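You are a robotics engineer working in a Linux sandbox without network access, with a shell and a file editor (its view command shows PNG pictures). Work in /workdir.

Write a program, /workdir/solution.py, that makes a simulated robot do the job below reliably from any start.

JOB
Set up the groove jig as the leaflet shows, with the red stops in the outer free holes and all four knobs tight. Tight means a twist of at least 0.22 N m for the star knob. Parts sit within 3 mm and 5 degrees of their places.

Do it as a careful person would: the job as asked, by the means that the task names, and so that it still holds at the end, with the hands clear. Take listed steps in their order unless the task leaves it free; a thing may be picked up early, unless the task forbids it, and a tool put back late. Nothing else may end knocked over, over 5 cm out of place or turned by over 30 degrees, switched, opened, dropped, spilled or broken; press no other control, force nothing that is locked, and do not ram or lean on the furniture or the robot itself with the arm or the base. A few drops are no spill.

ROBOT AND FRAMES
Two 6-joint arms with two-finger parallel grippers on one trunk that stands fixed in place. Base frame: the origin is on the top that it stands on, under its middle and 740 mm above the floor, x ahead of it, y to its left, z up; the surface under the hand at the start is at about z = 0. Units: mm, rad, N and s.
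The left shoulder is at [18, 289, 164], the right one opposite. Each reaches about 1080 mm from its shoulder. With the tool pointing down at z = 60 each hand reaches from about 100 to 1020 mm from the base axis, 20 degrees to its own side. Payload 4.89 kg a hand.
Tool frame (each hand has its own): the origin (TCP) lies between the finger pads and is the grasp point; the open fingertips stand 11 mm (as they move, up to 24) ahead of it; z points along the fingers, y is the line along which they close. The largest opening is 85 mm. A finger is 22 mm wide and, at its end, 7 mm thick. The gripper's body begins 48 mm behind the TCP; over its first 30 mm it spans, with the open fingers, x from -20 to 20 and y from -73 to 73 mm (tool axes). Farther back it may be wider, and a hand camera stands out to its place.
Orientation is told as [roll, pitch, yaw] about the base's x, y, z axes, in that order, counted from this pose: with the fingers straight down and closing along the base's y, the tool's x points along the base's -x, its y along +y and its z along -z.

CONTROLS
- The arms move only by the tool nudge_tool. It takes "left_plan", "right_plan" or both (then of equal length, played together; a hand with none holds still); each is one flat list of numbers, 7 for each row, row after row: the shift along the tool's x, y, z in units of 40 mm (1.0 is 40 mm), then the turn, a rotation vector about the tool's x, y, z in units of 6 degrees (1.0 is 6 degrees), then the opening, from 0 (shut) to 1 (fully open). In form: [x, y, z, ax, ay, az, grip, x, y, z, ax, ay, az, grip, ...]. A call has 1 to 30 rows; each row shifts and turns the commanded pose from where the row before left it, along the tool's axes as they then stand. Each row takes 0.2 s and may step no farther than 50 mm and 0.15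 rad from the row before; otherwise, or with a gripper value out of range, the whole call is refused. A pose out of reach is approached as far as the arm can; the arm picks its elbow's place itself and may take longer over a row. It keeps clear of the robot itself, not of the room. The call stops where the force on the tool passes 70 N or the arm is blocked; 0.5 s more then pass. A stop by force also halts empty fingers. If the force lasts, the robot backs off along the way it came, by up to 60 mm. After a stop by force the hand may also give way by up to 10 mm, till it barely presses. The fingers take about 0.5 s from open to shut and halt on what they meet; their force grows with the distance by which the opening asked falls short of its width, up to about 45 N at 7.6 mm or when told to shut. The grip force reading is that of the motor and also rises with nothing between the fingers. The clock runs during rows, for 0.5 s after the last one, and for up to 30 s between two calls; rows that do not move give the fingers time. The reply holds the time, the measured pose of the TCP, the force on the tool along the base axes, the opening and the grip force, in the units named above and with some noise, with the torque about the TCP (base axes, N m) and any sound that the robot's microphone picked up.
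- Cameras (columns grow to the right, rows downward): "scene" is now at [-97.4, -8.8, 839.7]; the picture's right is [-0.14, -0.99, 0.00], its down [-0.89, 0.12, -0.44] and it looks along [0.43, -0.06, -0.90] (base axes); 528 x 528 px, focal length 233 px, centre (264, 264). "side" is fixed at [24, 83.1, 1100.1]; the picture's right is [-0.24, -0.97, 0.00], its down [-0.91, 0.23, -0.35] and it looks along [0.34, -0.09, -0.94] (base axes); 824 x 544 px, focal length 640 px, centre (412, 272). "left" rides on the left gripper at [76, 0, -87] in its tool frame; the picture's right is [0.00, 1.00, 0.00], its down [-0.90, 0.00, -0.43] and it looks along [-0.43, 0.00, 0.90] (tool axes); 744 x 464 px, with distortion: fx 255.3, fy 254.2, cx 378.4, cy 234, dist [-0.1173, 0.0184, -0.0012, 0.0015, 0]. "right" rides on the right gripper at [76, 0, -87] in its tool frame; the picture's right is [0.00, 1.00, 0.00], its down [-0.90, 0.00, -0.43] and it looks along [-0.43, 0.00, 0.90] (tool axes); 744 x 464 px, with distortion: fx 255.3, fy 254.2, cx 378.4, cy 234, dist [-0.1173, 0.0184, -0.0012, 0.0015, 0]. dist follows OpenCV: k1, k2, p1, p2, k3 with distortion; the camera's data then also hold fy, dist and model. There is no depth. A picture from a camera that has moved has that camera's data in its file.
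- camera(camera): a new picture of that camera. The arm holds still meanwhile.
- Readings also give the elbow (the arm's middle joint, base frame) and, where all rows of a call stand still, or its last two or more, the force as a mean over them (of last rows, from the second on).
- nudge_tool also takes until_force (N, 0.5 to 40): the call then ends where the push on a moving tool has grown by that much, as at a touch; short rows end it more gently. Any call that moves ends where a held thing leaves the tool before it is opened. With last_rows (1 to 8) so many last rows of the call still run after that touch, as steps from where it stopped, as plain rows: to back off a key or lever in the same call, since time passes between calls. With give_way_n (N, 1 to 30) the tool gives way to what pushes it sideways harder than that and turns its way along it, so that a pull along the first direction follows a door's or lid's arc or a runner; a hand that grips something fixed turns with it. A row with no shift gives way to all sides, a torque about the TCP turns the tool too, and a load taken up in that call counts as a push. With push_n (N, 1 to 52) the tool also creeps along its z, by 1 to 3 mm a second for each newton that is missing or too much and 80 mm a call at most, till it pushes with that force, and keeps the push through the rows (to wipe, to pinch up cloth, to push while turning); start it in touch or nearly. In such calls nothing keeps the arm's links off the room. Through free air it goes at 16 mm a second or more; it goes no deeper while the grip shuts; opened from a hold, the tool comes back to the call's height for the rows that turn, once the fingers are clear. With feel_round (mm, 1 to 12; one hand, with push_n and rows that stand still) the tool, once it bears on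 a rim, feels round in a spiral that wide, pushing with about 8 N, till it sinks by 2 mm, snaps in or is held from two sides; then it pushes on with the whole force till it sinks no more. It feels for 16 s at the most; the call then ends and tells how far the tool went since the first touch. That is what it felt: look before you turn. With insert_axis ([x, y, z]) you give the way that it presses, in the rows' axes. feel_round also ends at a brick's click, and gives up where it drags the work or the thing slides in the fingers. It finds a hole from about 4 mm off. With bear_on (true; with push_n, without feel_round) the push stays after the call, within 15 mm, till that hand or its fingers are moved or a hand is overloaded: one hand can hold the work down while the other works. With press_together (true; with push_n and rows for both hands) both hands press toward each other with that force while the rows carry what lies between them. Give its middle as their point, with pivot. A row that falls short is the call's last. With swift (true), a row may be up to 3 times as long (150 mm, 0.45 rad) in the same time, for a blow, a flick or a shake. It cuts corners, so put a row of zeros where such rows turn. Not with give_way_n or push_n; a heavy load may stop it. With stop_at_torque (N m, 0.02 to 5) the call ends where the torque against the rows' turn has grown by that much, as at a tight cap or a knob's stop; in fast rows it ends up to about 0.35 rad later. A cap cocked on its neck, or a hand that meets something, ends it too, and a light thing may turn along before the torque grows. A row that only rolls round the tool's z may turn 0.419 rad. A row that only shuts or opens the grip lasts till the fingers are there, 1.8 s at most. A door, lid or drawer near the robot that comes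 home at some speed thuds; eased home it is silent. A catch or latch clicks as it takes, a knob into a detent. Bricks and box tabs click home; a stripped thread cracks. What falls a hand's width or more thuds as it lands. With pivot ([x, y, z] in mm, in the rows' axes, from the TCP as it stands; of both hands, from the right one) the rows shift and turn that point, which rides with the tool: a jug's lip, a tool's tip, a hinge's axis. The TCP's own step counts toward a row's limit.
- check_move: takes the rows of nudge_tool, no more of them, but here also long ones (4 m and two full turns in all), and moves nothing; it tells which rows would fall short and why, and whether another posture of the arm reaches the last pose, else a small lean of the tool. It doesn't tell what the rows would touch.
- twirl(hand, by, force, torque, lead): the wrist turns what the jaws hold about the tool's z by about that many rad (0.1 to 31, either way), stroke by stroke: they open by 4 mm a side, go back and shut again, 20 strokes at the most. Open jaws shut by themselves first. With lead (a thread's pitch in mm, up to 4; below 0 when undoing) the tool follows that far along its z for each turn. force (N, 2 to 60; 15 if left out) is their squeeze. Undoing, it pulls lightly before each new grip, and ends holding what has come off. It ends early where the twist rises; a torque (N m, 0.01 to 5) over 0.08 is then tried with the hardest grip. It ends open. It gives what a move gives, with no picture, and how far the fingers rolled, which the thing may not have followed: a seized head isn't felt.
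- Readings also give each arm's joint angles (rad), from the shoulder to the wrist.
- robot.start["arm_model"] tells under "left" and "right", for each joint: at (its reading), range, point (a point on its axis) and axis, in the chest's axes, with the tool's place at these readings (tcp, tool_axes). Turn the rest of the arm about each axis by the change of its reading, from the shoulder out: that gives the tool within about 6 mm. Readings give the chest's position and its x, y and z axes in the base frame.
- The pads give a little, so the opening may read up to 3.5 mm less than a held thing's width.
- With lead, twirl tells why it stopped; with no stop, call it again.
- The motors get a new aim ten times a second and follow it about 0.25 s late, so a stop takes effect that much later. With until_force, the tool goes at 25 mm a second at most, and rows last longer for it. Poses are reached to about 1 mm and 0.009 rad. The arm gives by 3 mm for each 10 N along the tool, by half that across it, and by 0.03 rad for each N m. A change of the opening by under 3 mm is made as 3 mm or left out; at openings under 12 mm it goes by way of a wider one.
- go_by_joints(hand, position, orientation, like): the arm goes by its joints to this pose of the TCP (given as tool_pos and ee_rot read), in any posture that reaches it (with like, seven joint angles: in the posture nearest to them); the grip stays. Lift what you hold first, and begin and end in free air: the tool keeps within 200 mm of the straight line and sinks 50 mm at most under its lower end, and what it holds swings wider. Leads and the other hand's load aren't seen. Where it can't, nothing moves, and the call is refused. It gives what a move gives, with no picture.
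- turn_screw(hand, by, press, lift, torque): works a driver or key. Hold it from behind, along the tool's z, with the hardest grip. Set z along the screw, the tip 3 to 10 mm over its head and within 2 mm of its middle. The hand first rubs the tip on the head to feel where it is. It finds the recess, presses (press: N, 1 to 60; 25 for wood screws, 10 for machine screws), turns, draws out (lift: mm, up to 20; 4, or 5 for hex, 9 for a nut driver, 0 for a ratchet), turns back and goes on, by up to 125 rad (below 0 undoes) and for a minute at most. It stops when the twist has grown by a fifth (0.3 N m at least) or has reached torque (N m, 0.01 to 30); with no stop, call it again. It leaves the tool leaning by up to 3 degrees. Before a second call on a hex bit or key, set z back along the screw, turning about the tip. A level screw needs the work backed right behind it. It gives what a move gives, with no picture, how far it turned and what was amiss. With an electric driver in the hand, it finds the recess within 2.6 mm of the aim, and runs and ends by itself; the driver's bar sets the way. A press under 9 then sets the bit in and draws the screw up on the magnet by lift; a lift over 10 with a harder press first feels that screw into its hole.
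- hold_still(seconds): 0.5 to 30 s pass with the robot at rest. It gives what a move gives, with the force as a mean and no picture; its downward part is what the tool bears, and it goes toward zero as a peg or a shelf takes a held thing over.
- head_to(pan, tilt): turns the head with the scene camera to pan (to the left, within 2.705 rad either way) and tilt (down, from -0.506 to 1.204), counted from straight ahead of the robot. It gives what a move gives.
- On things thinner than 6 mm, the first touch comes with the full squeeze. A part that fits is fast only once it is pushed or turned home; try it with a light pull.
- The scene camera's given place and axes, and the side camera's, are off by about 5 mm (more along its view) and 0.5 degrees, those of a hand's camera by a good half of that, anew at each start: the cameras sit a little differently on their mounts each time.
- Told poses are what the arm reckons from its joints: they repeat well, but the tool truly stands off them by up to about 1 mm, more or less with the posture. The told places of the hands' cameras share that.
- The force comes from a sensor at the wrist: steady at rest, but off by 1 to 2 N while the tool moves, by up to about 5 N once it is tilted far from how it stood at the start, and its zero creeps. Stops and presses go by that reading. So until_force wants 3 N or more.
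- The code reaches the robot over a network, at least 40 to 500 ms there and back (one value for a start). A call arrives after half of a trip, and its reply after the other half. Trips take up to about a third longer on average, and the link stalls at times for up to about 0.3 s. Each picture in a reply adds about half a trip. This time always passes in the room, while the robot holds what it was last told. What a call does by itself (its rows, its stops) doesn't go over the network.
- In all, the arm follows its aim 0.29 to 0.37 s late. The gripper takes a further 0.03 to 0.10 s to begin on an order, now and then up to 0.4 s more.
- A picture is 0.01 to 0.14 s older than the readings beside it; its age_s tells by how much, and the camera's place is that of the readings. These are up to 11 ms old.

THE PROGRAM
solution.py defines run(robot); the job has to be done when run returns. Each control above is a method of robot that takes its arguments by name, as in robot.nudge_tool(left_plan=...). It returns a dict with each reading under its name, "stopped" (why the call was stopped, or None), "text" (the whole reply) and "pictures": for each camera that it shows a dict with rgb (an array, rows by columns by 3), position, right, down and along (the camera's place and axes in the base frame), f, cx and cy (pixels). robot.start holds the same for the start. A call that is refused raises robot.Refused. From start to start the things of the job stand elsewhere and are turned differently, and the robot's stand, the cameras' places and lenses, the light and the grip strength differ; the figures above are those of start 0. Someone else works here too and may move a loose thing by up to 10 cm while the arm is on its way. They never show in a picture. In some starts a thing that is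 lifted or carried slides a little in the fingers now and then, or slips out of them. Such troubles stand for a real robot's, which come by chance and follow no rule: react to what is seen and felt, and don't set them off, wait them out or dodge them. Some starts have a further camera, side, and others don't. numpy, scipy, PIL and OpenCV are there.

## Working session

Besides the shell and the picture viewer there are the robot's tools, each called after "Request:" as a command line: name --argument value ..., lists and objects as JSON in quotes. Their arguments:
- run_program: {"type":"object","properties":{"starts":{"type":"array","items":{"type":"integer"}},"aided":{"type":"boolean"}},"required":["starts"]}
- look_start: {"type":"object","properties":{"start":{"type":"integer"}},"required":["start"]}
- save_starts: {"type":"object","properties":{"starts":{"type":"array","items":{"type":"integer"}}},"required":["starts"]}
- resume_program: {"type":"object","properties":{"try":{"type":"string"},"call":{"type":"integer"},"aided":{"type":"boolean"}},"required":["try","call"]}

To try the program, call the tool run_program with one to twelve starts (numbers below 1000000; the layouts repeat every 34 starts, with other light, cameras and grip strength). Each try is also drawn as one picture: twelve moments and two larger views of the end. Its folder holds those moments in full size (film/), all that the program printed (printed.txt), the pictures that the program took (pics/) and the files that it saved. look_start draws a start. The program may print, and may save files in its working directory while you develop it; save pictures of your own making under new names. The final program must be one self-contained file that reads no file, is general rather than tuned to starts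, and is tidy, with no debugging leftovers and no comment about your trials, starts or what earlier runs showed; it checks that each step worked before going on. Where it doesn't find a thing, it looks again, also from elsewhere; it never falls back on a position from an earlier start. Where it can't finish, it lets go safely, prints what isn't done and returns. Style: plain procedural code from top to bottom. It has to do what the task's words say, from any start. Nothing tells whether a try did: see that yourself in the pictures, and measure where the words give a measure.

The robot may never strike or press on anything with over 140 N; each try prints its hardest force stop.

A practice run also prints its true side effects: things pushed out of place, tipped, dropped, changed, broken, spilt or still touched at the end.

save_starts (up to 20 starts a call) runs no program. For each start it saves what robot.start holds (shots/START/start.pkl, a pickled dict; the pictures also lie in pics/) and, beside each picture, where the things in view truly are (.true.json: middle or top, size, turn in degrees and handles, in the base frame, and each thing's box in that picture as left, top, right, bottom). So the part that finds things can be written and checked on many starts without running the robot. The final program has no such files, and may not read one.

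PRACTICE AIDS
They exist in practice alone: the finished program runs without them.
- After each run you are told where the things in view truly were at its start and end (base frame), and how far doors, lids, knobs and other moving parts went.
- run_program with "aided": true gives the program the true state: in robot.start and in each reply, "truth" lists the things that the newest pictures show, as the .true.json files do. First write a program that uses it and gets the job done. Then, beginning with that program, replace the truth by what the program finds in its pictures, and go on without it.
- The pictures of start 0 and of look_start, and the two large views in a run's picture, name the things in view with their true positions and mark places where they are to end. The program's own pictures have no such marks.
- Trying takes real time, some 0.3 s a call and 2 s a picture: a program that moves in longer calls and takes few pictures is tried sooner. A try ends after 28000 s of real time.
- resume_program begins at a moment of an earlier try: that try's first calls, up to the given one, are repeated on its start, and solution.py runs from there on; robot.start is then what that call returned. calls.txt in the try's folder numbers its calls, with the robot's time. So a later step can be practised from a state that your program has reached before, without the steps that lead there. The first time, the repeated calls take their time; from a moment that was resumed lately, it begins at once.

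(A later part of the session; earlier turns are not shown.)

```bash
cd /workdir && cat mk.sh && wc -l src/* && cat src/a_head.py src/b_geom.py src/c_move.py
```

```text
#!/bin/bash
cd /workdir; cat src/*.py > lib.py; cat lib.py $@ > solution.py; python3 -m py_compile solution.py
    82 src/a_head.py
   292 src/b_geom.py
   205 src/c_move.py
   149 src/d_cam.py
   159 src/e_fit.py
   341 src/f_find.py
    94 src/g_survey.py
   302 src/h_grasp.py
   421 src/i_handle.py
   156 src/j_job.py
  2201 total
"""Set up the groove jig: battens, drawer front, index pins, guide rails, star knobs, end stops.

Lengths are in mm and angles in rad. A pose is a 4 x 4 matrix in the robot's base frame.
A part's frame has its origin in the middle of its underside, x along it and z up.
"""
from dataclasses import dataclass
from itertools import product
from types import SimpleNamespace

import cv2
import numpy as np
from scipy.ndimage import map_coordinates
from scipy.optimize import least_squares
from scipy.spatial.transform import Rotation

# The parts: length, width and height, and where their holes lie along them.
SIZE = {"plate": (200, 360, 18), "batten": (180, 36, 19), "front": (262, 52, 18),
        "rail": (340, 38, 10), "stop": (156, 18, 16), "pin": (18, 18, 58),
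        "knob": (35, 32, 24), "holder": (176, 147, 22), "leaflet": (420, 305, 1)}
HOLES = {"batten": (-62, 62), "front": (-117, 117), "rail": (-150, -92, -55, 55, 92, 150),
         "stop": ()}
HOLE_RADIUS = 4.3
LEAST_SHARE = {"batten": 0.6, "front": 0.62, "pin": 0.4, "rail": 0.55, "knob": 0.55, "stop": 0.45}
NEEDED = {"batten": 2, "front": 1, "pin": 2, "rail": 2, "knob": 4, "stop": 2}
PEG_LENGTH, PEG_PITCH = 9, 62
PIN_SHAFT, PIN_SHAFT_WIDTH, PIN_HEAD = 28, 8, 43
KNOB_HUB, KNOB_HUB_RADIUS = 13, 11
KNOB_KEEL = 1.16  # how far a knob leans when it lies on its hub and two lobes
PIN_HEAD_PROFILE = ((9, 28), (9, 31.5), (7.4, 36), (7.2, 39), (7.2, 42), (7.3, 45), (7.8, 48), (8.8, 52), (8.8, 56), (7.5, 58))

# The jig and its bench, in the frame of the base plate (x away from the robot, y to its left).
STUDS = ((62, 150), (-62, 150), (62, -150), (-62, -150))
STUD_TOP = 57
PIN_HOLES = ((0, 117), (0, -117))
BACK_WALL, SIDE_WALL, BENCH_LEFT, BENCH_FRONT = 354, -620, 620, -446
HOLDER_AT, LEAFLET_AT = (150, -312), (237, 0)
LEAFLET_PROFILE = ((-96, 0), (55, 265), (96, 0))
LEAFLET_WIDTH, LEAFLET_MARGIN = 420, 6

# Handling: the fingers' gap a side (with a cost) and how far above its place a part is lined up.
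PICK_GAPS, RELEASE_GAP, PICK_RISE = ((10, 0.0), (5, 0.3)), 4, 55
DRAG_LENGTHS = (30, 55, 85, 130, 190, 260)
ENTRY = {"batten": 39, "front": 19, "pin": 28, "rail": 20, "knob": 10, "stop": 9}
HOVER = {kind: height + 7 for kind, height in ENTRY.items()}
NEARER = (0, 0, 2.5, -2.5, 5, -5)
STEP_PATIENCE = 2000  # s
THREAD_PITCH, KNOB_TORQUE = 1.25, 0.38

# The robot.
HANDS = ("left", "right")
SIDE = {"left": -1, "right": 1}
UPPER_ARM, FOREARM, WRIST_OFFSET, WRIST_LINK, WRIST_TO_TCP = 425, 392, 134, 100, 242
MAX_ROLL, MAX_OPENING = 2.9, 85
CAMERA_AT = np.array([76.0, 0.0, -87.0])
UP = np.array([0.0, 0.0, 1.0])
# Spheres (x, y, z, radius in the tool frame) that the controller keeps clear of the robot's links.
TOOL_GUARD = np.array([(0, 0, -242, 95), (0, 0, -190, 95), (0, 0, -142, 92), (0, 0, -105, 78), (0, 0, -70, 78),
                       (0, 45, -65, 52), (0, -45, -65, 52), (0, 30, 10, 27), (0, -30, 10, 27), (*CAMERA_AT, 42)])

state = SimpleNamespace()


@dataclass(eq=False)
class Thing:
    """A part, with the share of its edges that were seen and, when held, its pose in the tool's frame."""
    kind: str
    pose: np.ndarray
    share: float = 1.0
    in_hand: np.ndarray = None
    width: float = 0.0


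class Setback(Exception):
    """An attempt at a step went wrong; the step can be tried again."""


class Misfit(Setback):
    """A part did not go to its place on the jig."""


class Failure(Exception):
    """A step can't be done."""


# ---------------------------------------------------------------- geometry

def shift(x=0.0, y=0.0, z=0.0):
    pose = np.eye(4)
    pose[:3, 3] = x, y, z
    return pose


def turn(x=0.0, y=0.0, z=0.0):
    pose = np.eye(4)
    pose[:3, :3] = Rotation.from_rotvec([x, y, z]).as_matrix()
    return pose


def flat_pose(x, y, z, yaw):
    return shift(x, y, z) @ turn(z=yaw)


def tool_pose(position, yaw, lean=0.0):
    """Fingers down, turned by yaw, then leaned about the line along which they close."""
    return flat_pose(*position, yaw) @ turn(y=np.pi + lean)


def apply(pose, points):
    return np.asarray(points, float) @ np.swapaxes(pose[..., :3, :3], -1, -2) + (
        pose[..., None, :3, 3] if pose.ndim > 2 else pose[:3, 3])


def inverse(pose):
    return np.linalg.inv(pose)


def unit(vector):
    return vector / np.linalg.norm(vector, axis=-1, keepdims=True)


def dot(a, b):
    return (a * b).sum(-1)


def yaw_of(pose):
    return np.arctan2(pose[1, 0], pose[0, 0])


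def distance(a, b):
    return np.linalg.norm(a[:3, 3] - b[:3, 3])


def angle_between(a, b):
    return Rotation.from_matrix(a[:3, :3].T @ b[:3, :3]).magnitude()


def chain(start, end, count):
    """Evenly spaced points from start to end, along the last axis but one."""
    share = np.linspace(0, 1, count)[:, None]
    return start[..., None, :] * (1 - share) + end[..., None, :] * share


def box(pose, low, high):
    low, high = np.array(low, float), np.array(high, float)
    return pose @ shift(*(low + high) / 2), (high - low) / 2


def part_box(kind, pose):
    length, width, height = SIZE[kind]
    return box(pose, (-length / 2, -width / 2, 0), (length / 2, width / 2, height))


def thing_box(kind, pose, margin=0.0):
    """The box round a part; round a pin, round its head."""
    length, width, height = SIZE[kind]
    return box(pose, (-length / 2 - margin, -width / 2 - margin, PIN_SHAFT * (kind == "pin") - margin),
               (length / 2 + margin, width / 2 + margin, height + margin))


def middle(kind, pose):
    return pose[..., :3, 3] + pose[..., :3, 2] * SIZE[kind][2] / 2


def box_gap(boxes, centres, radii):
    """Least gap between the boxes and the spheres, for each set of spheres."""
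    gap = np.full(centres.shape[:-2], np.inf)
    for pose, half in boxes:
        beyond = np.abs((centres - pose[:3, 3]) @ pose[:3, :3]) - half
        outside = np.linalg.norm(np.maximum(beyond, 0), axis=-1)
        gap = np.minimum(gap, (outside + np.minimum(beyond.max(-1), 0) - radii).min(-1))
    return gap


def point_gaps(a, b):
    squares = dot(a, a)[..., :, None] + dot(b, b)[..., None, :] - 2 * a @ np.swapaxes(b, -1, -2)
    return np.sqrt(np.maximum(squares, 0))


# ---------------------------------------------------------------- the robot's shape

def wrist_axes(hand, position, along):
    """The arm's forward and sideways directions and the axis of its middle wrist joint."""
    reach = (position - WRIST_TO_TCP * along - state.shoulder[hand])[..., :2]
    radius = np.maximum(np.linalg.norm(reach, axis=-1), WRIST_OFFSET)
    heading = np.arctan2(reach[..., 1], reach[..., 0]) - SIDE[hand] * np.arcsin(WRIST_OFFSET / radius)
    forward = np.stack([np.cos(heading), np.sin(heading), 0 * heading], -1)
    left = np.cross(UP, forward)
    return forward, SIDE[hand] * left, unit(np.cross(along, left))


def wrist_roll(hand, poses):
    along = poses[..., :3, 2]
    axis = wrist_axes(hand, poses[..., :3, 3], along)[2]
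    ahead = -poses[..., :3, 0]
    return np.arctan2(dot(ahead, np.cross(axis, along)), dot(ahead, axis))


def pose_with_roll(hand, position, along, roll):
    axis = wrist_axes(hand, position, along)[2]
    x = -(np.cos(roll)[..., None] * axis + np.sin(roll)[..., None] * np.cross(axis, along))
    poses = np.tile(np.eye(4), position.shape[:-1] + (1, 1))
    poses[..., :3, :] = np.stack([x, np.cross(along, x), along, position], -1)
    return poses


def arm_spheres(hand, poses):
    """Spheres that fill the arm at these tool poses, and how far it is from its own limits."""
    position, along = poses[:, :3, 3], poses[:, :3, 2]
    forward, inward, axis = wrist_axes(hand, position, along)
    shoulder = np.broadcast_to(state.shoulder[hand], position.shape)
    wrist3 = position - WRIST_TO_TCP * along
    wrist2 = wrist3 - WRIST_LINK * axis
    wrist1 = wrist2 - (WRIST_OFFSET - 7) * inward
    out, rise = dot(wrist1 - shoulder, forward), (wrist1 - shoulder)[:, 2]
    span = np.hypot(out, rise)
    lift = np.arctan2(rise, out) + np.arccos(np.clip(
        (UPPER_ARM ** 2 + span ** 2 - FOREARM ** 2) / (2 * UPPER_ARM * span), -1, 1))
    elbow = shoulder + UPPER_ARM * (np.cos(lift)[:, None] * forward + np.sin(lift)[:, None] * UP)
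    # Each link: its spheres, their radius, and the room that the controller keeps round it.
    links = [(chain(shoulder * [1, 1, 0], shoulder - 100 * UP, 2), 75, 75),
             (chain(shoulder - 70 * UP, shoulder + 15 * UP, 3), 62, 66),
             (chain(shoulder, shoulder + 150 * inward, 4), 62, 68),
             (chain(shoulder + 138 * inward, elbow + 138 * inward, 12), 52, 75),
             (chain(elbow + 150 * inward, elbow + 15 * inward, 4), 62, 62),
             (chain(elbow + 7 * inward, wrist1, 11), 42, 45),
             (chain(wrist1 - 20 * inward, wrist2, 5), 43, None),
             (chain(wrist2 - 20 * axis, wrist3, 4), 43, None),
             (chain(wrist3 - 20 * along, position - 130 * along, 5), 42, None)]
    guards = apply(poses, TOOL_GUARD[:, :3])
    slack = [span - 162, UPPER_ARM + FOREARM - 25 - span, 200 * (MAX_ROLL - np.abs(wrist_roll(hand, poses))),
             200 * (0.9 - np.abs(dot(along, inward))), 200 * (forward[:, 0] + 0.8)]
    slack += [(point_gaps(centres, guards) - TOOL_GUARD[:, 3]).min((1, 2)) - room for centres, _, room in links if room]
    return (np.concatenate([link[0] for link in links], 1),
            np.concatenate([np.full(link[0].shape[1], float(link[1])) for link in links]),
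            np.min(slack, 0))


def fingertip(opening):
    """How far the fingertips stand ahead of the TCP."""
    return 11 + 57 * (np.cos(np.arcsin(opening / 114 - 0.105)) - 0.766)


def gripper_spheres(opening):
    """Rows of x, y, z and radius in the tool frame: body, camera, the box opposite it, fingers and links."""
    tip, half = fingertip(opening), opening / 2
    spheres = [(0, 0, -100, 38), (0, 0, -130, 38), (0, 0, -68, 20), (55, 0, -122, 14), (81, 0, -99, 29)]
    spheres += [(-45, y, z, 17) for y in (-7, 7) for z in (-95, -116)] + [(-40, 0, -182, 10)]
    spheres += [(x, y, -54, 7) for x in (-9, 9) for y in (-11, 0, 11)]
    for side in (-1, 1):
        spheres += [(x, side * (half + 3.7), tip - back, 3.7)
                    for x in (-7.5, 0, 7.5) for back in (3.7, 11, 18, 26, 33)]
        spheres += [(x, side * (half + 10), tip - back, 3.7) for x in (-4, 4) for back in (11.5, 18, 25, 32)]
        knuckle, root = np.array([half + 25, tip - 51]), np.array([half + 8, tip - 40])
        joints = np.vstack([chain(root, knuckle, 3), chain(root, np.array([13, -77]), 4)[1:],
                            chain(knuckle, np.array([56 + opening / 14, -63 - opening / 3.5]), 4)[1:]])
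        spheres += [(x, side * y, z, 8) for y, z in joints for x in (-10, 0, 10)]
        spheres.append((0, side * 24, -68, 20))
    return np.array(spheres, float)


def part_spheres(kind):
    """Rows of x, y, z and radius that fill a part, in its own frame."""
    length, width, height = SIZE[kind]
    if kind == "pin":
        return np.array([(0, 0, z, 4) for z in (4, 12, 20)] + [(0, 0, z, 9) for z in (37, 49)], float)
    radius = min(width, height) / 2
    spheres = [(x, y, radius, radius)
               for x in np.linspace(radius - length / 2, length / 2 - radius, int(length / 16) + 1)
               for y in {radius - width / 2, width / 2 - radius}]
    if kind == "stop":
        spheres += [(x, 0, 4 - PEG_LENGTH, 4) for x in (-PEG_PITCH, PEG_PITCH)]
    return np.array(spheres, float)


def clearance(thing, boxes):
    spheres = part_spheres(thing.kind)
    return box_gap(boxes, apply(thing.pose, spheres[:, :3]), spheres[:, 3])


def load_spheres(kind, in_hand):
    spheres = part_spheres(kind)
    return np.c_[apply(in_hand, spheres[:, :3]), spheres[:, 3]]


def body_spheres(hand, pose):
    """The whole arm and its gripper, with the tool at that pose."""
    centres, radii, _ = arm_spheres(hand, pose[None])
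    gripper = gripper_spheres(measured_opening(hand))
    return np.vstack([centres[0], apply(pose, gripper[:, :3])]), np.r_[radii, gripper[:, 3]]


# ---------------------------------------------------------------- the room's shape

def leaflet_boxes():
    """The leaflet's two panels, with a margin at their free edges."""
    if state.leaflet is None:
        return [box(np.eye(4), (440, -400, 0), (800, 350, 270))]
    boxes, half = [], LEAFLET_WIDTH / 2 + LEAFLET_MARGIN
    for (x0, z0), (x1, z1) in zip(LEAFLET_PROFILE, LEAFLET_PROFILE[1:]):
        panel = state.leaflet @ shift(x0, 0, z0) @ turn(y=-np.arctan2(z1 - z0, x1 - x0))
        boxes.append(box(panel, (0, -half, -6), (np.hypot(x1 - x0, z1 - z0) + LEAFLET_MARGIN, half, 1)))
    return boxes


def room_boxes():
    """What no link may touch: the head's pole, the leaflet and the walls (taken as near until the jig is found)."""
    boxes = [box(np.eye(4), (-150, -55, 0), (70, 55, 110)),
             box(np.eye(4), (-220, -50, 0), (-10, 50, 950))] + leaflet_boxes()
    frame = shift(340, 90) if state.plate is None else state.plate
    return boxes + [box(frame, (BACK_WALL, -2000, 0), (2000, 2000, 2000)),
                    box(frame, (-2000, -2000, 0), (2000, SIDE_WALL, 2000))]


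def holder_pose():
    return state.plate @ shift(*HOLDER_AT)


def support_boxes():
    """The level tops on which a loose part may lie."""
    return [part_box("plate", state.plate), part_box("holder", holder_pose())] + [
        part_box(thing.kind, thing.pose) for thing in state.fitted if thing.kind in HOLES]


def bench_boxes(skip=None):
    """The bench and what stands on it, but for one thing."""
    boxes = [box(np.eye(4), (-2000, -2000, -500), (2000, 2000, 0))]
    if state.plate is not None:
        boxes += [part_box("plate", state.plate), part_box("holder", holder_pose())]
        boxes += [box(state.plate, (x - 4, y - 4, 0), (x + 4, y + 4, STUD_TOP)) for x, y in STUDS]
    return boxes + [part_box(thing.kind, thing.pose) for thing in state.loose + state.fitted if thing is not skip]


def other(hand):
    return HANDS[hand == "left"]


def guard_spheres(hand, poses):
    centres, radii, _ = arm_spheres(hand, poses)
    return np.concatenate([centres, apply(poses, TOOL_GUARD[:, :3])], 1), np.r_[radii + 20, TOOL_GUARD[:, 3]]


def arms_gaps(hand, poses, other_poses):
    """For each pose of the other arm and each of this one: the gap between the two arms' guards."""
    centres, radii = guard_spheres(hand, poses)
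    others, _ = guard_spheres(other(hand), other_poses)
    return np.array([(point_gaps(centres, rest) - radii[:, None] - radii).min((1, 2)) for rest in others])


def arm_room(hand, poses, other_poses=None):
    """The gap that the arm's links keep to the room, and its slack to the controller's limits.

    The other arm counts where poses are given for it; it may take the best of them.
    """
    centres, radii, slack = arm_spheres(hand, poses)
    moving = radii < 75
    gap = box_gap(room_boxes(), centres[:, moving], radii[moving])
    if (low := centres[:, -25:, 2].min(1) < 160).any():
        gap[low] = np.minimum(gap[low], box_gap(bench_boxes(), centres[low, -25:], radii[-25:] + 15))
    if other_poses is not None:
        slack = np.minimum(slack, arms_gaps(hand, poses, other_poses).max(0))
    return gap, slack


def at_ease(hand, poses, other_poses=None):
    gap, slack = arm_room(hand, poses, other_poses)
    return (gap > 12) & (slack > 5)


def tool_room(poses, spheres, boxes):
    """Gap that spheres riding on the tool keep to the boxes."""
    centres = apply(poses, spheres[:, :3])
    low, high = centres.min((0, 1)), centres.max((0, 1))
    near = [b for b in boxes if box_gap([b], (low + high)[None] / 2, np.linalg.norm(high - low) / 2) < 70]
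    return np.minimum(box_gap(near, centres, spheres[:, 3]), 30)


# ---------------------------------------------------------------- moving

def measured_pose(hand):
    pose = shift(*state.reply[hand + "_tool_pos"])
    pose[:3, :3] = Rotation.from_euler("xyz", state.reply[hand + "_ee_rot"]).as_matrix()
    return pose @ turn(y=np.pi)


def measured_opening(hand):
    return float(np.clip(state.reply[hand + "_opening"], 0, MAX_OPENING))


def straight(start, end, step=40.0, angle=0.12):
    """Poses on the straight way from start (left out) to end."""
    spin = Rotation.from_matrix(start[:3, :3].T @ end[:3, :3]).as_rotvec()
    count = int(np.ceil(max(distance(start, end) / step, np.linalg.norm(spin) / angle, 1)))
    share = np.arange(1, count + 1)[:, None] / count
    poses = np.tile(np.eye(4), (count, 1, 1))
    poses[:, :3, :3] = start[:3, :3] @ Rotation.from_rotvec(share * spin).as_matrix()
    poses[:, :3, 3] = start[:3, 3] + share * (end[:3, 3] - start[:3, 3])
    return poses


def rows_for(hand, poses):
    rows, before = [], state.aim[hand]
    for pose in poses:
        step = inverse(before) @ pose
        spin = Rotation.from_matrix(step[:3, :3]).as_rotvec()
        rows += [*step[:3, 3] / 40, *spin / np.radians(6), state.grip[hand] / MAX_OPENING]
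        before = pose
    return [float(value) for value in rows]


def follow(hand, poses, **options):
    """Run the tool through the poses. Returns why it was stopped, or None."""
    for first in range(0, len(poses), 30):
        batch = poses[first:first + 30]
        state.reply = state.robot.nudge_tool(**{hand + "_plan": rows_for(hand, batch)}, **options)
        reached = measured_pose(hand)
        if state.reply["stopped"] or distance(reached, batch[-1]) > 15:
            state.aim[hand] = reached
            return state.reply["stopped"] or "fell short"
        state.aim[hand] = batch[-1]
    return None


def retrack(hand):
    """In free air the commanded pose is the measured one, but for the arm's small play."""
    reached = measured_pose(hand)
    if distance(reached, state.aim[hand]) > 1.0:
        state.aim[hand] = shift(*(reached[:3, 3] - state.aim[hand][:3, 3])) @ state.aim[hand]
    if angle_between(reached, state.aim[hand]) > 0.009:
        state.aim[hand] = state.aim[hand].copy()
        state.aim[hand][:3, :3] = reached[:3, :3]


def move_straight(hand, pose, step=25.0, **options):
    return follow(hand, straight(state.aim[hand], pose, step, step / 250), **options)


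def set_grip(hand, opening):
    state.grip[hand] = float(np.clip(opening, 0, MAX_OPENING))
    follow(hand, [state.aim[hand]] * 2)
    return measured_opening(hand)


def sweep(hand, start, end):
    """Poses from start (left out) to end, turning the wrist the way that its joint allows."""
    ends = np.array([start, end])
    rolls = wrist_roll(hand, ends)
    count = int(max(distance(start, end) / 36, (abs(rolls[1] - rolls[0]) + np.linalg.norm(
        end[:3, 2] - start[:3, 2])) / 0.12)) + 1
    while True:
        poses = pose_with_roll(hand, chain(start[:3, 3], end[:3, 3], count + 1),
                               unit(chain(start[:3, 2], end[:3, 2], count + 1)),
                               np.linspace(*rolls, count + 1))
        spins = Rotation.from_matrix(np.swapaxes(poses[:-1, :3, :3], 1, 2) @ poses[1:, :3, :3])
        if spins.magnitude().max() < 0.135 or count > 90:
            return poses[1:]
        count += 1 + count // 6


def riding_spheres(hand):
    spheres = gripper_spheres(max(measured_opening(hand), state.grip[hand]))
    held = state.held[hand]
    return spheres if held is None else np.vstack([spheres, load_spheres(held.kind, held.in_hand)])


def free_way(hand, poses, start, goal, margin=14.0):
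    """Whether the poses are clear; near its ends a way may be as tight as they are."""
    ends = np.array([start, goal])
    away = np.linalg.norm(poses[:, None, :3, 3] - ends[:, :3, 3], axis=-1)
    spheres, boxes = riding_spheres(hand), room_boxes() + bench_boxes()
    if offered := state.held[other(hand)]:
        boxes.append(part_box(offered.kind, measured_pose(other(hand)) @ offered.in_hand))
    if state.held[hand] is not None:
        load = load_spheres(state.held[hand].kind, state.held[hand].in_hand)
        centres, radii, _ = arm_spheres(hand, poses)
        if (point_gaps(centres, apply(poses, load[:, :3])) - radii[:, None] - load[:, 3]).min() < 8:
            return False
    poses = np.concatenate([ends, poses])
    gap, slack = arm_room(hand, poses, measured_pose(other(hand))[None])
    room = tool_room(poses, spheres, boxes)
    return min(gap[1], room[1]) > 0 and all(
        (gaps[2:] >= np.minimum(wanted, (gaps[:2] - 2 + 0.1 * away).min(1))).all()
        for gaps, wanted in ((gap, 10), (slack, 0), (room, margin)))


def candidate_ways(hand, start, goal):
    """Lists of poses to pass through: first the plain ways, then random detours."""
    def raised(pose, height, backwards=0.0):
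        return shift(z=max(height - pose[2, 3], 0)) @ pose @ shift(z=-backwards)

    yield []
    for height in (130, 170, 230, 300, 370):
        yield [raised(start, height), raised(goal, height)]
    for _ in range(300):
        height = state.random.uniform(120, 380)
        heading = SIDE[hand] * state.random.uniform(-0.6, 1.3)
        place = state.shoulder[hand] * [1, 1, 0] + height * UP + state.random.uniform(290, 480) * np.array(
            [np.cos(heading), np.sin(heading), 0])
        roll = np.clip(wrist_roll(hand, np.array([start, goal])) @ state.random.dirichlet([0.5, 0.5])
                       + state.random.normal(0, 0.4), -MAX_ROLL, MAX_ROLL)
        ends = [raised(pose, state.random.uniform(0, height), state.random.uniform(0, 60)) for pose in (start, goal)]
        yield [ends[0], pose_with_roll(hand, place, -UP, np.array(roll)), ends[1]]


def short_rows(hand, poses):
    """Which of the poses the controller says that it would not reach."""
    try:
        reply = state.robot.check_move(**{hand + "_plan": rows_for(hand, poses)})
    except state.robot.Refused:
        return list(range(len(poses)))
    rows = reply["text"].partition("fall short:")[2].partition("(")[0]
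    return [int(word) - 1 for word in rows.replace(",", " ").split() if word.isdigit()]


def thinned(poses, count):
    return poses[::-1][::len(poses) // count + 1][::-1]


def can_reach(hand, tool):
    """Whether the controller lets the hand go down to this pose from above it."""
    above = shift(z=PICK_RISE) @ tool
    outside = above @ shift(z=-80)
    poses = np.concatenate([thinned(sweep(hand, state.aim[hand], outside), 22), straight(outside, above),
                            straight(above, tool, 20)])
    return max(short_rows(hand, poses), default=0) < len(poses) - 4


def plan_way(hand, goal):
    start, refusals = state.aim[hand], 0
    for stops in candidate_ways(hand, start, goal):
        corners = [start] + stops + [goal]
        legs = [sweep(hand, a, b) for a, b in zip(corners, corners[1:])
                if b is goal or distance(a, b) > 1 or angle_between(a, b) > 0.01]
        poses = np.concatenate(legs)
        if max(map(len, legs)) < 90 and free_way(hand, poses, start, goal):
            if not short_rows(hand, thinned(poses, 30)):
                return poses
            refusals += 1
            if refusals > 5:
                break
    return None


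def rest_poses(hand):
    """Poses in which the arm waits, clear of the jig."""
    spots = ((380, 470, 300), (380, 330, 300), (360, 330, 520), (480, 330, 560), (300, 620, 300), (330, 440, 480))
    poses = np.array([tool_pose((x, -SIDE[hand] * y, z), yaw) for yaw in (0, -SIDE[hand] * 0.8) for x, y, z in spots])
    return poses[at_ease(hand, poses)]


def make_room(hand, busy):
    """Take this arm out of the way of the other one, which is to pass through those poses."""
    gap = arms_gaps(other(hand), busy, state.aim[hand][None]).min()
    if gap > 50 or state.held[hand] is not None:
        return
    rests = rest_poses(hand)
    gaps = arms_gaps(other(hand), busy, rests)
    merit = np.minimum(gaps.min(1), 100) + 3 * np.minimum(gaps[:, 0], 10)
    for index in np.argsort(-merit, kind="stable")[:3]:
        if distance(rests[index], state.aim[hand]) < 10 or go_to(hand, rests[index]):
            return


def go_to(hand, goal):
    retrack(hand)
    poses = plan_way(hand, goal)
    if poses is None or (why := follow(hand, poses)):
        log('  NO WAY', hand, goal[:3, 3].round(), poses is not None and why)
        return False
    retrack(hand)
    if distance(state.aim[hand], goal) > 2 or angle_between(state.aim[hand], goal) > 0.015:
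        move_straight(hand, goal)
        retrack(hand)
    return distance(state.aim[hand], goal) < 4 and angle_between(state.aim[hand], goal) < 0.04


def travel(hand, goal):
    """Go to the goal through free air. Returns whether the tool got there."""
    make_room(other(hand), sweep(hand, state.aim[hand], goal)[::-3])
    return go_to(hand, goal)
```

```bash
cd /workdir && cat src/d_cam.py src/e_fit.py
```

```text
# ---------------------------------------------------------------- pictures

def pixel_rays(picture, pixels):
    matrix = np.array([[picture["f"], 0, picture["cx"]], [0, picture["fy"], picture["cy"]], [0, 0, 1]])
    flat = cv2.undistortPointsIter(np.asarray(pixels, float).reshape(-1, 1, 2), matrix,
                                   np.asarray(picture["dist"], float), None, None, (3, 40, 1e-8))[:, 0]
    return unit(np.c_[flat, np.ones(len(flat))])


def camera_pose(view):
    return view.told @ state.mount[view.hand]


def project(view, points, camera=None):
    """Column, row and distance of each point in the picture."""
    picture = view.picture
    local = apply(inverse(camera_pose(view) if camera is None else camera), points)
    depth = np.maximum(local[..., 2], 1e-3)
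    x, y = np.clip(local[..., 0] / depth, -4, 4), np.clip(local[..., 1] / depth, -4, 4)
    k1, k2, p1, p2 = picture["dist"][:4]
    r2 = x * x + y * y
    scale = 1 + r2 * (k1 + k2 * r2)
    return np.stack([(x * scale + 2 * p1 * x * y + p2 * (r2 + 2 * x * x)) * picture["f"] + picture["cx"],
                     (y * scale + p1 * (r2 + 2 * y * y) + 2 * p2 * x * y) * picture["fy"] + picture["cy"],
                     np.linalg.norm(local, axis=-1)], -1)


def sphere_depth(origin, rays, centres, radii):
    """Distance along each ray to the first sphere that it meets."""
    offsets = centres - origin
    keep = np.linalg.norm(offsets, axis=1) > radii
    along = rays @ offsets[keep].T
    inside = radii[keep] ** 2 - dot(offsets, offsets)[keep] + along ** 2
    return np.where((inside > 0) & (along > 0), along - np.sqrt(np.abs(inside)), np.inf).min(1)


def box_depth(origin, rays, boxes):
    """Distance along each ray to the first box that it meets."""
    depth = np.full(len(rays), np.inf)
    for pose, half in boxes:
        start, way = apply(inverse(pose), origin), rays @ pose[:3, :3] + 1e-9
        faces = np.sort([(-half - start) / way, (half - start) / way], axis=0)
        enter, leave = faces[0].max(1), faces[1].min(1)
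        depth = np.where((enter < leave) & (enter > 0), np.minimum(depth, enter), depth)
    return depth


def make_view(hand, picture):
    """A picture with its camera's pose and a coarse map of where the robot blocks the view."""
    told = shift(*picture["position"])
    told[:3, :3] = Rotation.from_matrix(np.c_[picture["right"], picture["down"], picture["along"]]).as_matrix()
    view = SimpleNamespace(hand=hand, picture=picture, told=told, tool=measured_pose(hand), likeness={})
    height, width = picture["rgb"].shape[:2]
    grid = np.mgrid[2:height:4, 2:width:4][::-1].transpose(1, 2, 0)
    view.rays = pixel_rays(picture, grid)
    camera = camera_pose(view)
    own, own_radii = body_spheres(hand, view.tool)
    rest, rest_radii = body_spheres(other(hand), measured_pose(other(hand)))
    own_radii = own_radii + np.where(own_radii > 40, 10, 1.5)
    centres, radii = np.vstack([own, rest]), np.r_[own_radii, rest_radii + 12]
    view.depth = np.array([sphere_depth(camera[:3, 3], row @ camera[:3, :3].T, centres, radii)
                           for row in view.rays.reshape(*grid.shape[:2], 3)])
    view.smooth = cv2.GaussianBlur(picture["rgb"].astype(np.float32), (0, 0), 0.6)
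    view.log = np.log(view.smooth + 6)
    view.bench = bench_colour(view)
    return view


def take_view(hand):
    return make_view(hand, state.robot.camera(camera=hand)["pictures"][hand])


def in_sight(view, spots):
    """Whether projected points lie in the picture with no part of the robot before them."""
    height, width = view.log.shape[:2]
    u, v = spots[..., 0], spots[..., 1]
    inside = (u > 2) & (u < width - 3) & (v > 2) & (v < height - 3)
    row, column = np.clip(v / 4, 0, view.depth.shape[0] - 1), np.clip(u / 4, 0, view.depth.shape[1] - 1)
    return inside & (view.depth[row.astype(int), column.astype(int)] > spots[..., 2])


def viewing_poses(hand, target, height):
    """Tool poses from which the hand's camera sees the target well, the best first."""
    poses, costs = [], []
    for yaw, lean, slant in product(np.arange(-np.pi, np.pi, np.pi / 6), (0, -0.3, 0.3, 0.6), (0.2, 0.45)):
        pose = tool_pose((0, 0, 0), yaw, lean)
        sight = pose[:3, :3] @ [-np.sin(slant), 0, np.cos(slant)]
        pose[:3, 3] = target - sight * height / -sight[2] - pose[:3, :3] @ CAMERA_AT
        poses.append(pose)
        costs.append(0.5 * abs(lean) + 2 * np.arccos(-sight[2]) ** 2 + 0.2 * slant)
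    poses = np.array(poses)
    costs += 0.1 * np.abs(wrist_roll(hand, poses) - wrist_roll(hand, state.aim[hand]))
    clear = at_ease(hand, poses, rest_poses(other(hand))) & (
        tool_room(poses, riding_spheres(hand), room_boxes() + bench_boxes()) > 15)
    centres, radii, _ = arm_spheres(hand, poses)
    around = target + 0.2 * height * np.array([(0, 0, 0), (1, 0, 0), (-1, 0, 0), (0, 1, 0), (0, -1, 0)])
    for index in np.flatnonzero(clear):
        eye = apply(poses[index], CAMERA_AT)
        rays, reach = unit(around - eye), np.linalg.norm(around - eye, axis=1)
        depth = np.minimum(sphere_depth(eye, rays, centres[index, 2:], radii[2:]), box_depth(eye, rays, room_boxes()))
        costs[index] += (depth < reach - 10) @ [3, 0.3, 0.3, 0.3, 0.3]
    return [poses[index] for index in np.argsort(costs) if clear[index]]


def go_over(hand, target, height):
    """Bring the hand's camera about that far above the target. Returns whether it got there."""
    return any(travel(hand, pose) for pose in viewing_poses(hand, np.asarray(target, float), height)[:4])


def two_views(hand):
    """A picture from a little to the side, where there is room, and one from here: together they give depth."""
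    here, views = state.aim[hand], []
    for x, y in ((0, 60), (0, -60), (-50, 0), (50, 0)):
        poses = straight(here, shift(z=15) @ here @ shift(x, y), 25)
        room = tool_room(poses, riding_spheres(hand), room_boxes() + bench_boxes())
        if min(room.min(), arm_room(hand, poses)[0].min()) > 10 and not short_rows(hand, poses):
            follow(hand, poses)
            views.append(take_view(hand))
            move_straight(hand, here)
            break
    return views + [take_view(hand)]


def plan_map(view, frame, low, high, cell):
    """The picture laid onto the x-y plane of a frame: log colours, what is in sight, and the points."""
    x, y = np.meshgrid(np.arange(low[0], high[0], cell), np.arange(low[1], high[1], cell), indexing="ij")
    points = apply(frame, np.stack([x, y, 0 * x], -1))
    spots = project(view, points)
    maps = spots.astype(np.float32)
    return cv2.remap(view.log, maps[..., 0], maps[..., 1], cv2.INTER_LINEAR), in_sight(view, spots), points


def bench_colour(view):
    """The bench is grey: where it is bare, it gives the camera's colour cast and the picture's exposure."""
    colours, seen, points = plan_map(view, np.eye(4), (60, -700), (700, 650), 6)
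    eye = camera_pose(view)[:3, 3]
    rays = points[seen] - eye
    bare = np.linalg.norm(rays, axis=1) < np.minimum(2.2 * eye[2] + 100, box_depth(eye, unit(rays), bench_boxes()[1:]))
    colours, earlier = colours[seen][bare], state.bench_colours[view.hand]
    bench = np.median(earlier, axis=0) if earlier else np.full(3, np.log(128))
    for leeway in (0.08, 0.06) if earlier else (0.28, 0.15, 0.08):
        tint = colours - bench
        grey = np.abs(tint - tint[:, 1:2]).max(1) < leeway
        if grey.sum() > 40:
            bench = np.median(colours[grey], axis=0)
    earlier.append(bench)
    return bench


# ---------------------------------------------------------------- fitting shapes to pictures

def circle(radius, count, lobes=0.0):
    angle = np.arange(count) * 2 * np.pi / count
    return (radius + lobes * np.cos(6 * angle))[:, None] * np.c_[np.cos(angle), np.sin(angle)]


def rectangle(length, width):
    corners = np.array([(1, -1), (1, 1), (-1, 1), (-1, -1), (1, -1)]) * (length / 2, width / 2)
    return np.vstack([chain(a, b, int(max(np.linalg.norm(b - a) / 9, 6)) + 1)[:-1]
                      for a, b in zip(corners, corners[1:])])


def solid(outline, levels, centre=(0, 0)):
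    """A closed mesh: the outline at each (scale, height), with a cap at both ends."""
    levels = [(0, levels[0][1]), *levels, (0, levels[-1][1])]
    return np.array([np.c_[outline * scale + centre, np.full(len(outline), float(z))] for scale, z in levels])


def make_shape(meshes, rings=()):
    """The edges and faces of the meshes. A ring (x, y, z, radius, up) is a round mark on a face."""
    edges, faces = [], []
    for mesh in meshes:
        beside = np.roll(mesh, -1, 1)
        normal = unit(np.cross(beside[1:] - mesh[:-1], mesh[1:] - beside[:-1]))
        faces.append(np.stack([(mesh[1:] + mesh[:-1] + beside[1:] + beside[:-1]) / 4, normal], -2).reshape(-1, 2, 3))
        for start, end, one, two in ((mesh[1:-1], beside[1:-1], normal[:-1], normal[1:]),
                                     (mesh[1:-2], mesh[2:-1], normal[1:-1], np.roll(normal, 1, 1)[1:-1])):
            edges.append(np.stack([(start + end) / 2, unit(end - start), one, two], -2)[dot(one, two) < 0.9999])
    for x, y, z, radius, up in rings:
        out = np.c_[circle(1, 16), np.zeros(16)]
        edges.append(np.stack([(x, y, z) + radius * out, np.cross(UP, out), up * UP + 0 * out, up * UP + 0 * out], 1))
    edges, faces = np.concatenate(edges), np.concatenate(faces)
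    return SimpleNamespace(meshes=meshes, points=edges[:, 0], tangents=edges[:, 1], normals=edges[:, 2:],
                           faces=faces[:, 0], face_normals=faces[:, 1])


def make_shapes():
    def block(length, width, height):
        return solid(rectangle(length, width), [(1, 0), (1, height / 2), (1, height)])

    def holes(kind):
        return [(x, 0, z, HOLE_RADIUS, up) for x in HOLES[kind] for z, up in ((0, -1), (SIZE[kind][2], 1))]

    shapes = {kind: make_shape([block(*SIZE[kind])], holes(kind)) for kind in ("batten", "front", "rail")}
    shapes["plate"] = make_shape([block(*SIZE["plate"])], [(x, y, SIZE["plate"][2], HOLE_RADIUS, 1) for x, y in PIN_HOLES])
    shapes["leaflet"] = make_shape([block(*SIZE["leaflet"])])
    shapes["stop"] = make_shape([block(*SIZE["stop"])] + [
        solid(circle(3.5, 12), [(1, -PEG_LENGTH), (1, -5), (1, -0.5)], (x, 0)) for x in (-PEG_PITCH, PEG_PITCH)])
    shapes["pin"] = make_shape([solid(circle(1, 20), PIN_HEAD_PROFILE), solid(
        circle(PIN_SHAFT_WIDTH / 2, 12), [(0.75, 0), *((1, z) for z in np.linspace(1, PIN_SHAFT - 0.2, 10))])])
    shapes["knob"] = make_shape([solid(circle(15.0, 48, 2.5), [(1, KNOB_HUB), (1, 24)]),
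                                 solid(circle(KNOB_HUB_RADIUS, 24), [(1, 0), (1, KNOB_HUB / 2), (1, KNOB_HUB)])])
    return shapes


def inside(mesh, points):
    centre, heights = mesh[0, 0, :2], mesh[1:-1, 0, 2]
    rims = mesh[1:-1, :, :2] - centre
    offsets = points[..., :2] - centre
    radius = np.interp(np.arctan2(offsets[..., 1], offsets[..., 0]), np.arctan2(rims[0, :, 1], rims[0, :, 0]),
                       np.linalg.norm(rims[0], axis=1), period=2 * np.pi)
    scale = np.interp(points[..., 2], heights, np.linalg.norm(rims[:, 0], axis=1) / np.linalg.norm(rims[0, 0]), 0, 0)
    return np.linalg.norm(offsets, axis=-1) < radius * scale - 0.3


def unhidden(view, kind, pose, points, screens):
    """Which points of a part neither the part itself, the robot nor the screening boxes hide."""
    eye = camera_pose(view)[:3, 3]
    world = apply(pose, points)
    spots = project(view, world)
    seen = in_sight(view, spots) & (box_depth(eye, unit(world - eye), screens) > spots[:, 2] - 3)
    if kind in ("pin", "knob", "stop"):
        way = points[:, None] + np.arange(2, 40, 3)[:, None] * unit(apply(inverse(pose), eye) - points)[:, None]
        for mesh in state.shapes[kind].meshes:
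            seen &= ~inside(mesh, way).any(1)
    return seen


def seen_edges(view, kind, pose, screens):
    """The part's edge points that the picture should show, and the edges' directions there."""
    shape = state.shapes[kind]
    facing = dot(shape.normals, unit(apply(inverse(pose), camera_pose(view)[:3, 3]) - shape.points)[:, None])
    most, least, bend = facing.max(1), facing.min(1), dot(shape.normals[:, 0], shape.normals[:, 1])
    outline = (least <= 0) & (most > 0.2 * (bend < 0.3) * (kind != "stop"))
    crease = (least > 0.2) & ((bend < 0.3) | (bend > 0.9999)) & ((bend > 0.3) | (kind not in ("plate", "knob", "pin")))
    chosen = np.flatnonzero(outline | crease)
    chosen = chosen[unhidden(view, kind, pose, shape.points[chosen], screens)]
    return shape.points[chosen], shape.tangents[chosen]


def sample(image, spots):
    spots = spots.astype(np.float32)
    return cv2.remap(image, spots[..., 0], spots[..., 1], cv2.INTER_LINEAR, borderMode=cv2.BORDER_REPLICATE)


def find_edges(view, kind, pose, points, tangents, reach):
    """For each point the nearest clear edge with the part's hue beside it: its pixel, normal and strength."""
    spots = project(view, apply(pose, points))[:, :2]
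    along = unit(project(view, apply(pose, points + 0.5 * tangents))[:, :2] - spots + 1e-9)
    across = along[:, ::-1] * (1, -1)
    steps = np.arange(-reach - 2, reach + 2.1, 0.5)
    profile = np.mean([sample(view.smooth, (spots + side * along)[:, None] + steps[:, None] * across[:, None])
                       for side in (-1, 0, 1)], 0)
    change = profile[:, 4:] - profile[:, :-4]
    slope = np.linalg.norm(change, axis=2)
    contrast = np.linalg.norm(change / (profile[:, 4:] + profile[:, :-4] + 30), axis=2) * 2
    steps = steps[2:-2]
    hue = np.max([sample(likeness(view, kind), spots[:, None] + (steps[1:-1, None] + side) * across[:, None])[..., 1]
                  for side in (-2, 2)], 0)
    steel = points[:, 2:] < PIN_SHAFT * (kind == "pin") - 0.05
    peak = ((slope[:, 1:-1] >= slope[:, 2:]) & (slope[:, 1:-1] > slope[:, :-2])) * np.minimum(0.2 + 2 * hue + steel, 1)
    merit = peak * np.sqrt(np.minimum(contrast[:, 1:-1], 0.6)) * np.exp(-0.7 * (steps[1:-1] / reach) ** 2)
    rows, best = np.arange(len(points)), merit.argmax(1) + 1
    before, at, after = (slope[rows, best + k] for k in (-1, 0, 1))
    offset = steps[best] + np.clip(0.25 * (after - before) / np.maximum(2 * at - before - after, 1e-6), -0.5, 0.5)
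    strength = np.clip((contrast[rows, best] - 0.06) / 0.14, 0, 1) * peak[rows, best - 1]
    return spots + offset[:, None] * across, across, strength


def nudged(pose, change):
    return pose @ shift(*change[:3]) @ turn(*change[3:6])


def fit_edges(views, kind, place, spread, reaches, screens=()):
    """Find the values for which place(values, view), the part's pose, lays its edges on the pictures'.

    spread tells how far each value is likely to be from zero. Returns the values, the share of
    the expected edge points that were found, and their number.
    """
    spread = np.array(spread, float)
    values, share, count = np.zeros(len(spread)), 0.0, 0
    for reach in reaches:
        matches = []
        for view in views:
            pose = place(values, view)
            points, tangents = seen_edges(view, kind, pose, screens)
            if len(points) > 3:
                matches.append((view, points, *find_edges(view, kind, pose, points, tangents, reach)))
        if not matches:
            return values, 0.0, 0
        strength = np.concatenate([match[4] for match in matches])

        def misses(trial):
            return np.concatenate([dot(project(view, apply(place(trial, view), points))[:, :2] - found, across)
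                                   for view, points, found, across, _ in matches])

        miss = misses(values)
        slopes = np.array([misses(values + 0.01 * step) - miss for step in np.diag(spread)]).T / 0.01
        step = np.zeros(len(spread))
        for tolerance in np.geomspace(reach, max(reach / 6, 0.5), 6):
            weighted = slopes.T * (strength / (1 + ((miss + slopes @ step) / tolerance) ** 2) ** 2 / 4)
            step = -np.linalg.solve(weighted @ slopes + np.eye(len(spread)), weighted @ miss + values / spread)
        values = values + step * spread
        found = strength * (np.abs(miss + slopes @ step) < 1.0)
        share, count = found.mean(), int(found.sum())
    return values, share, count
```

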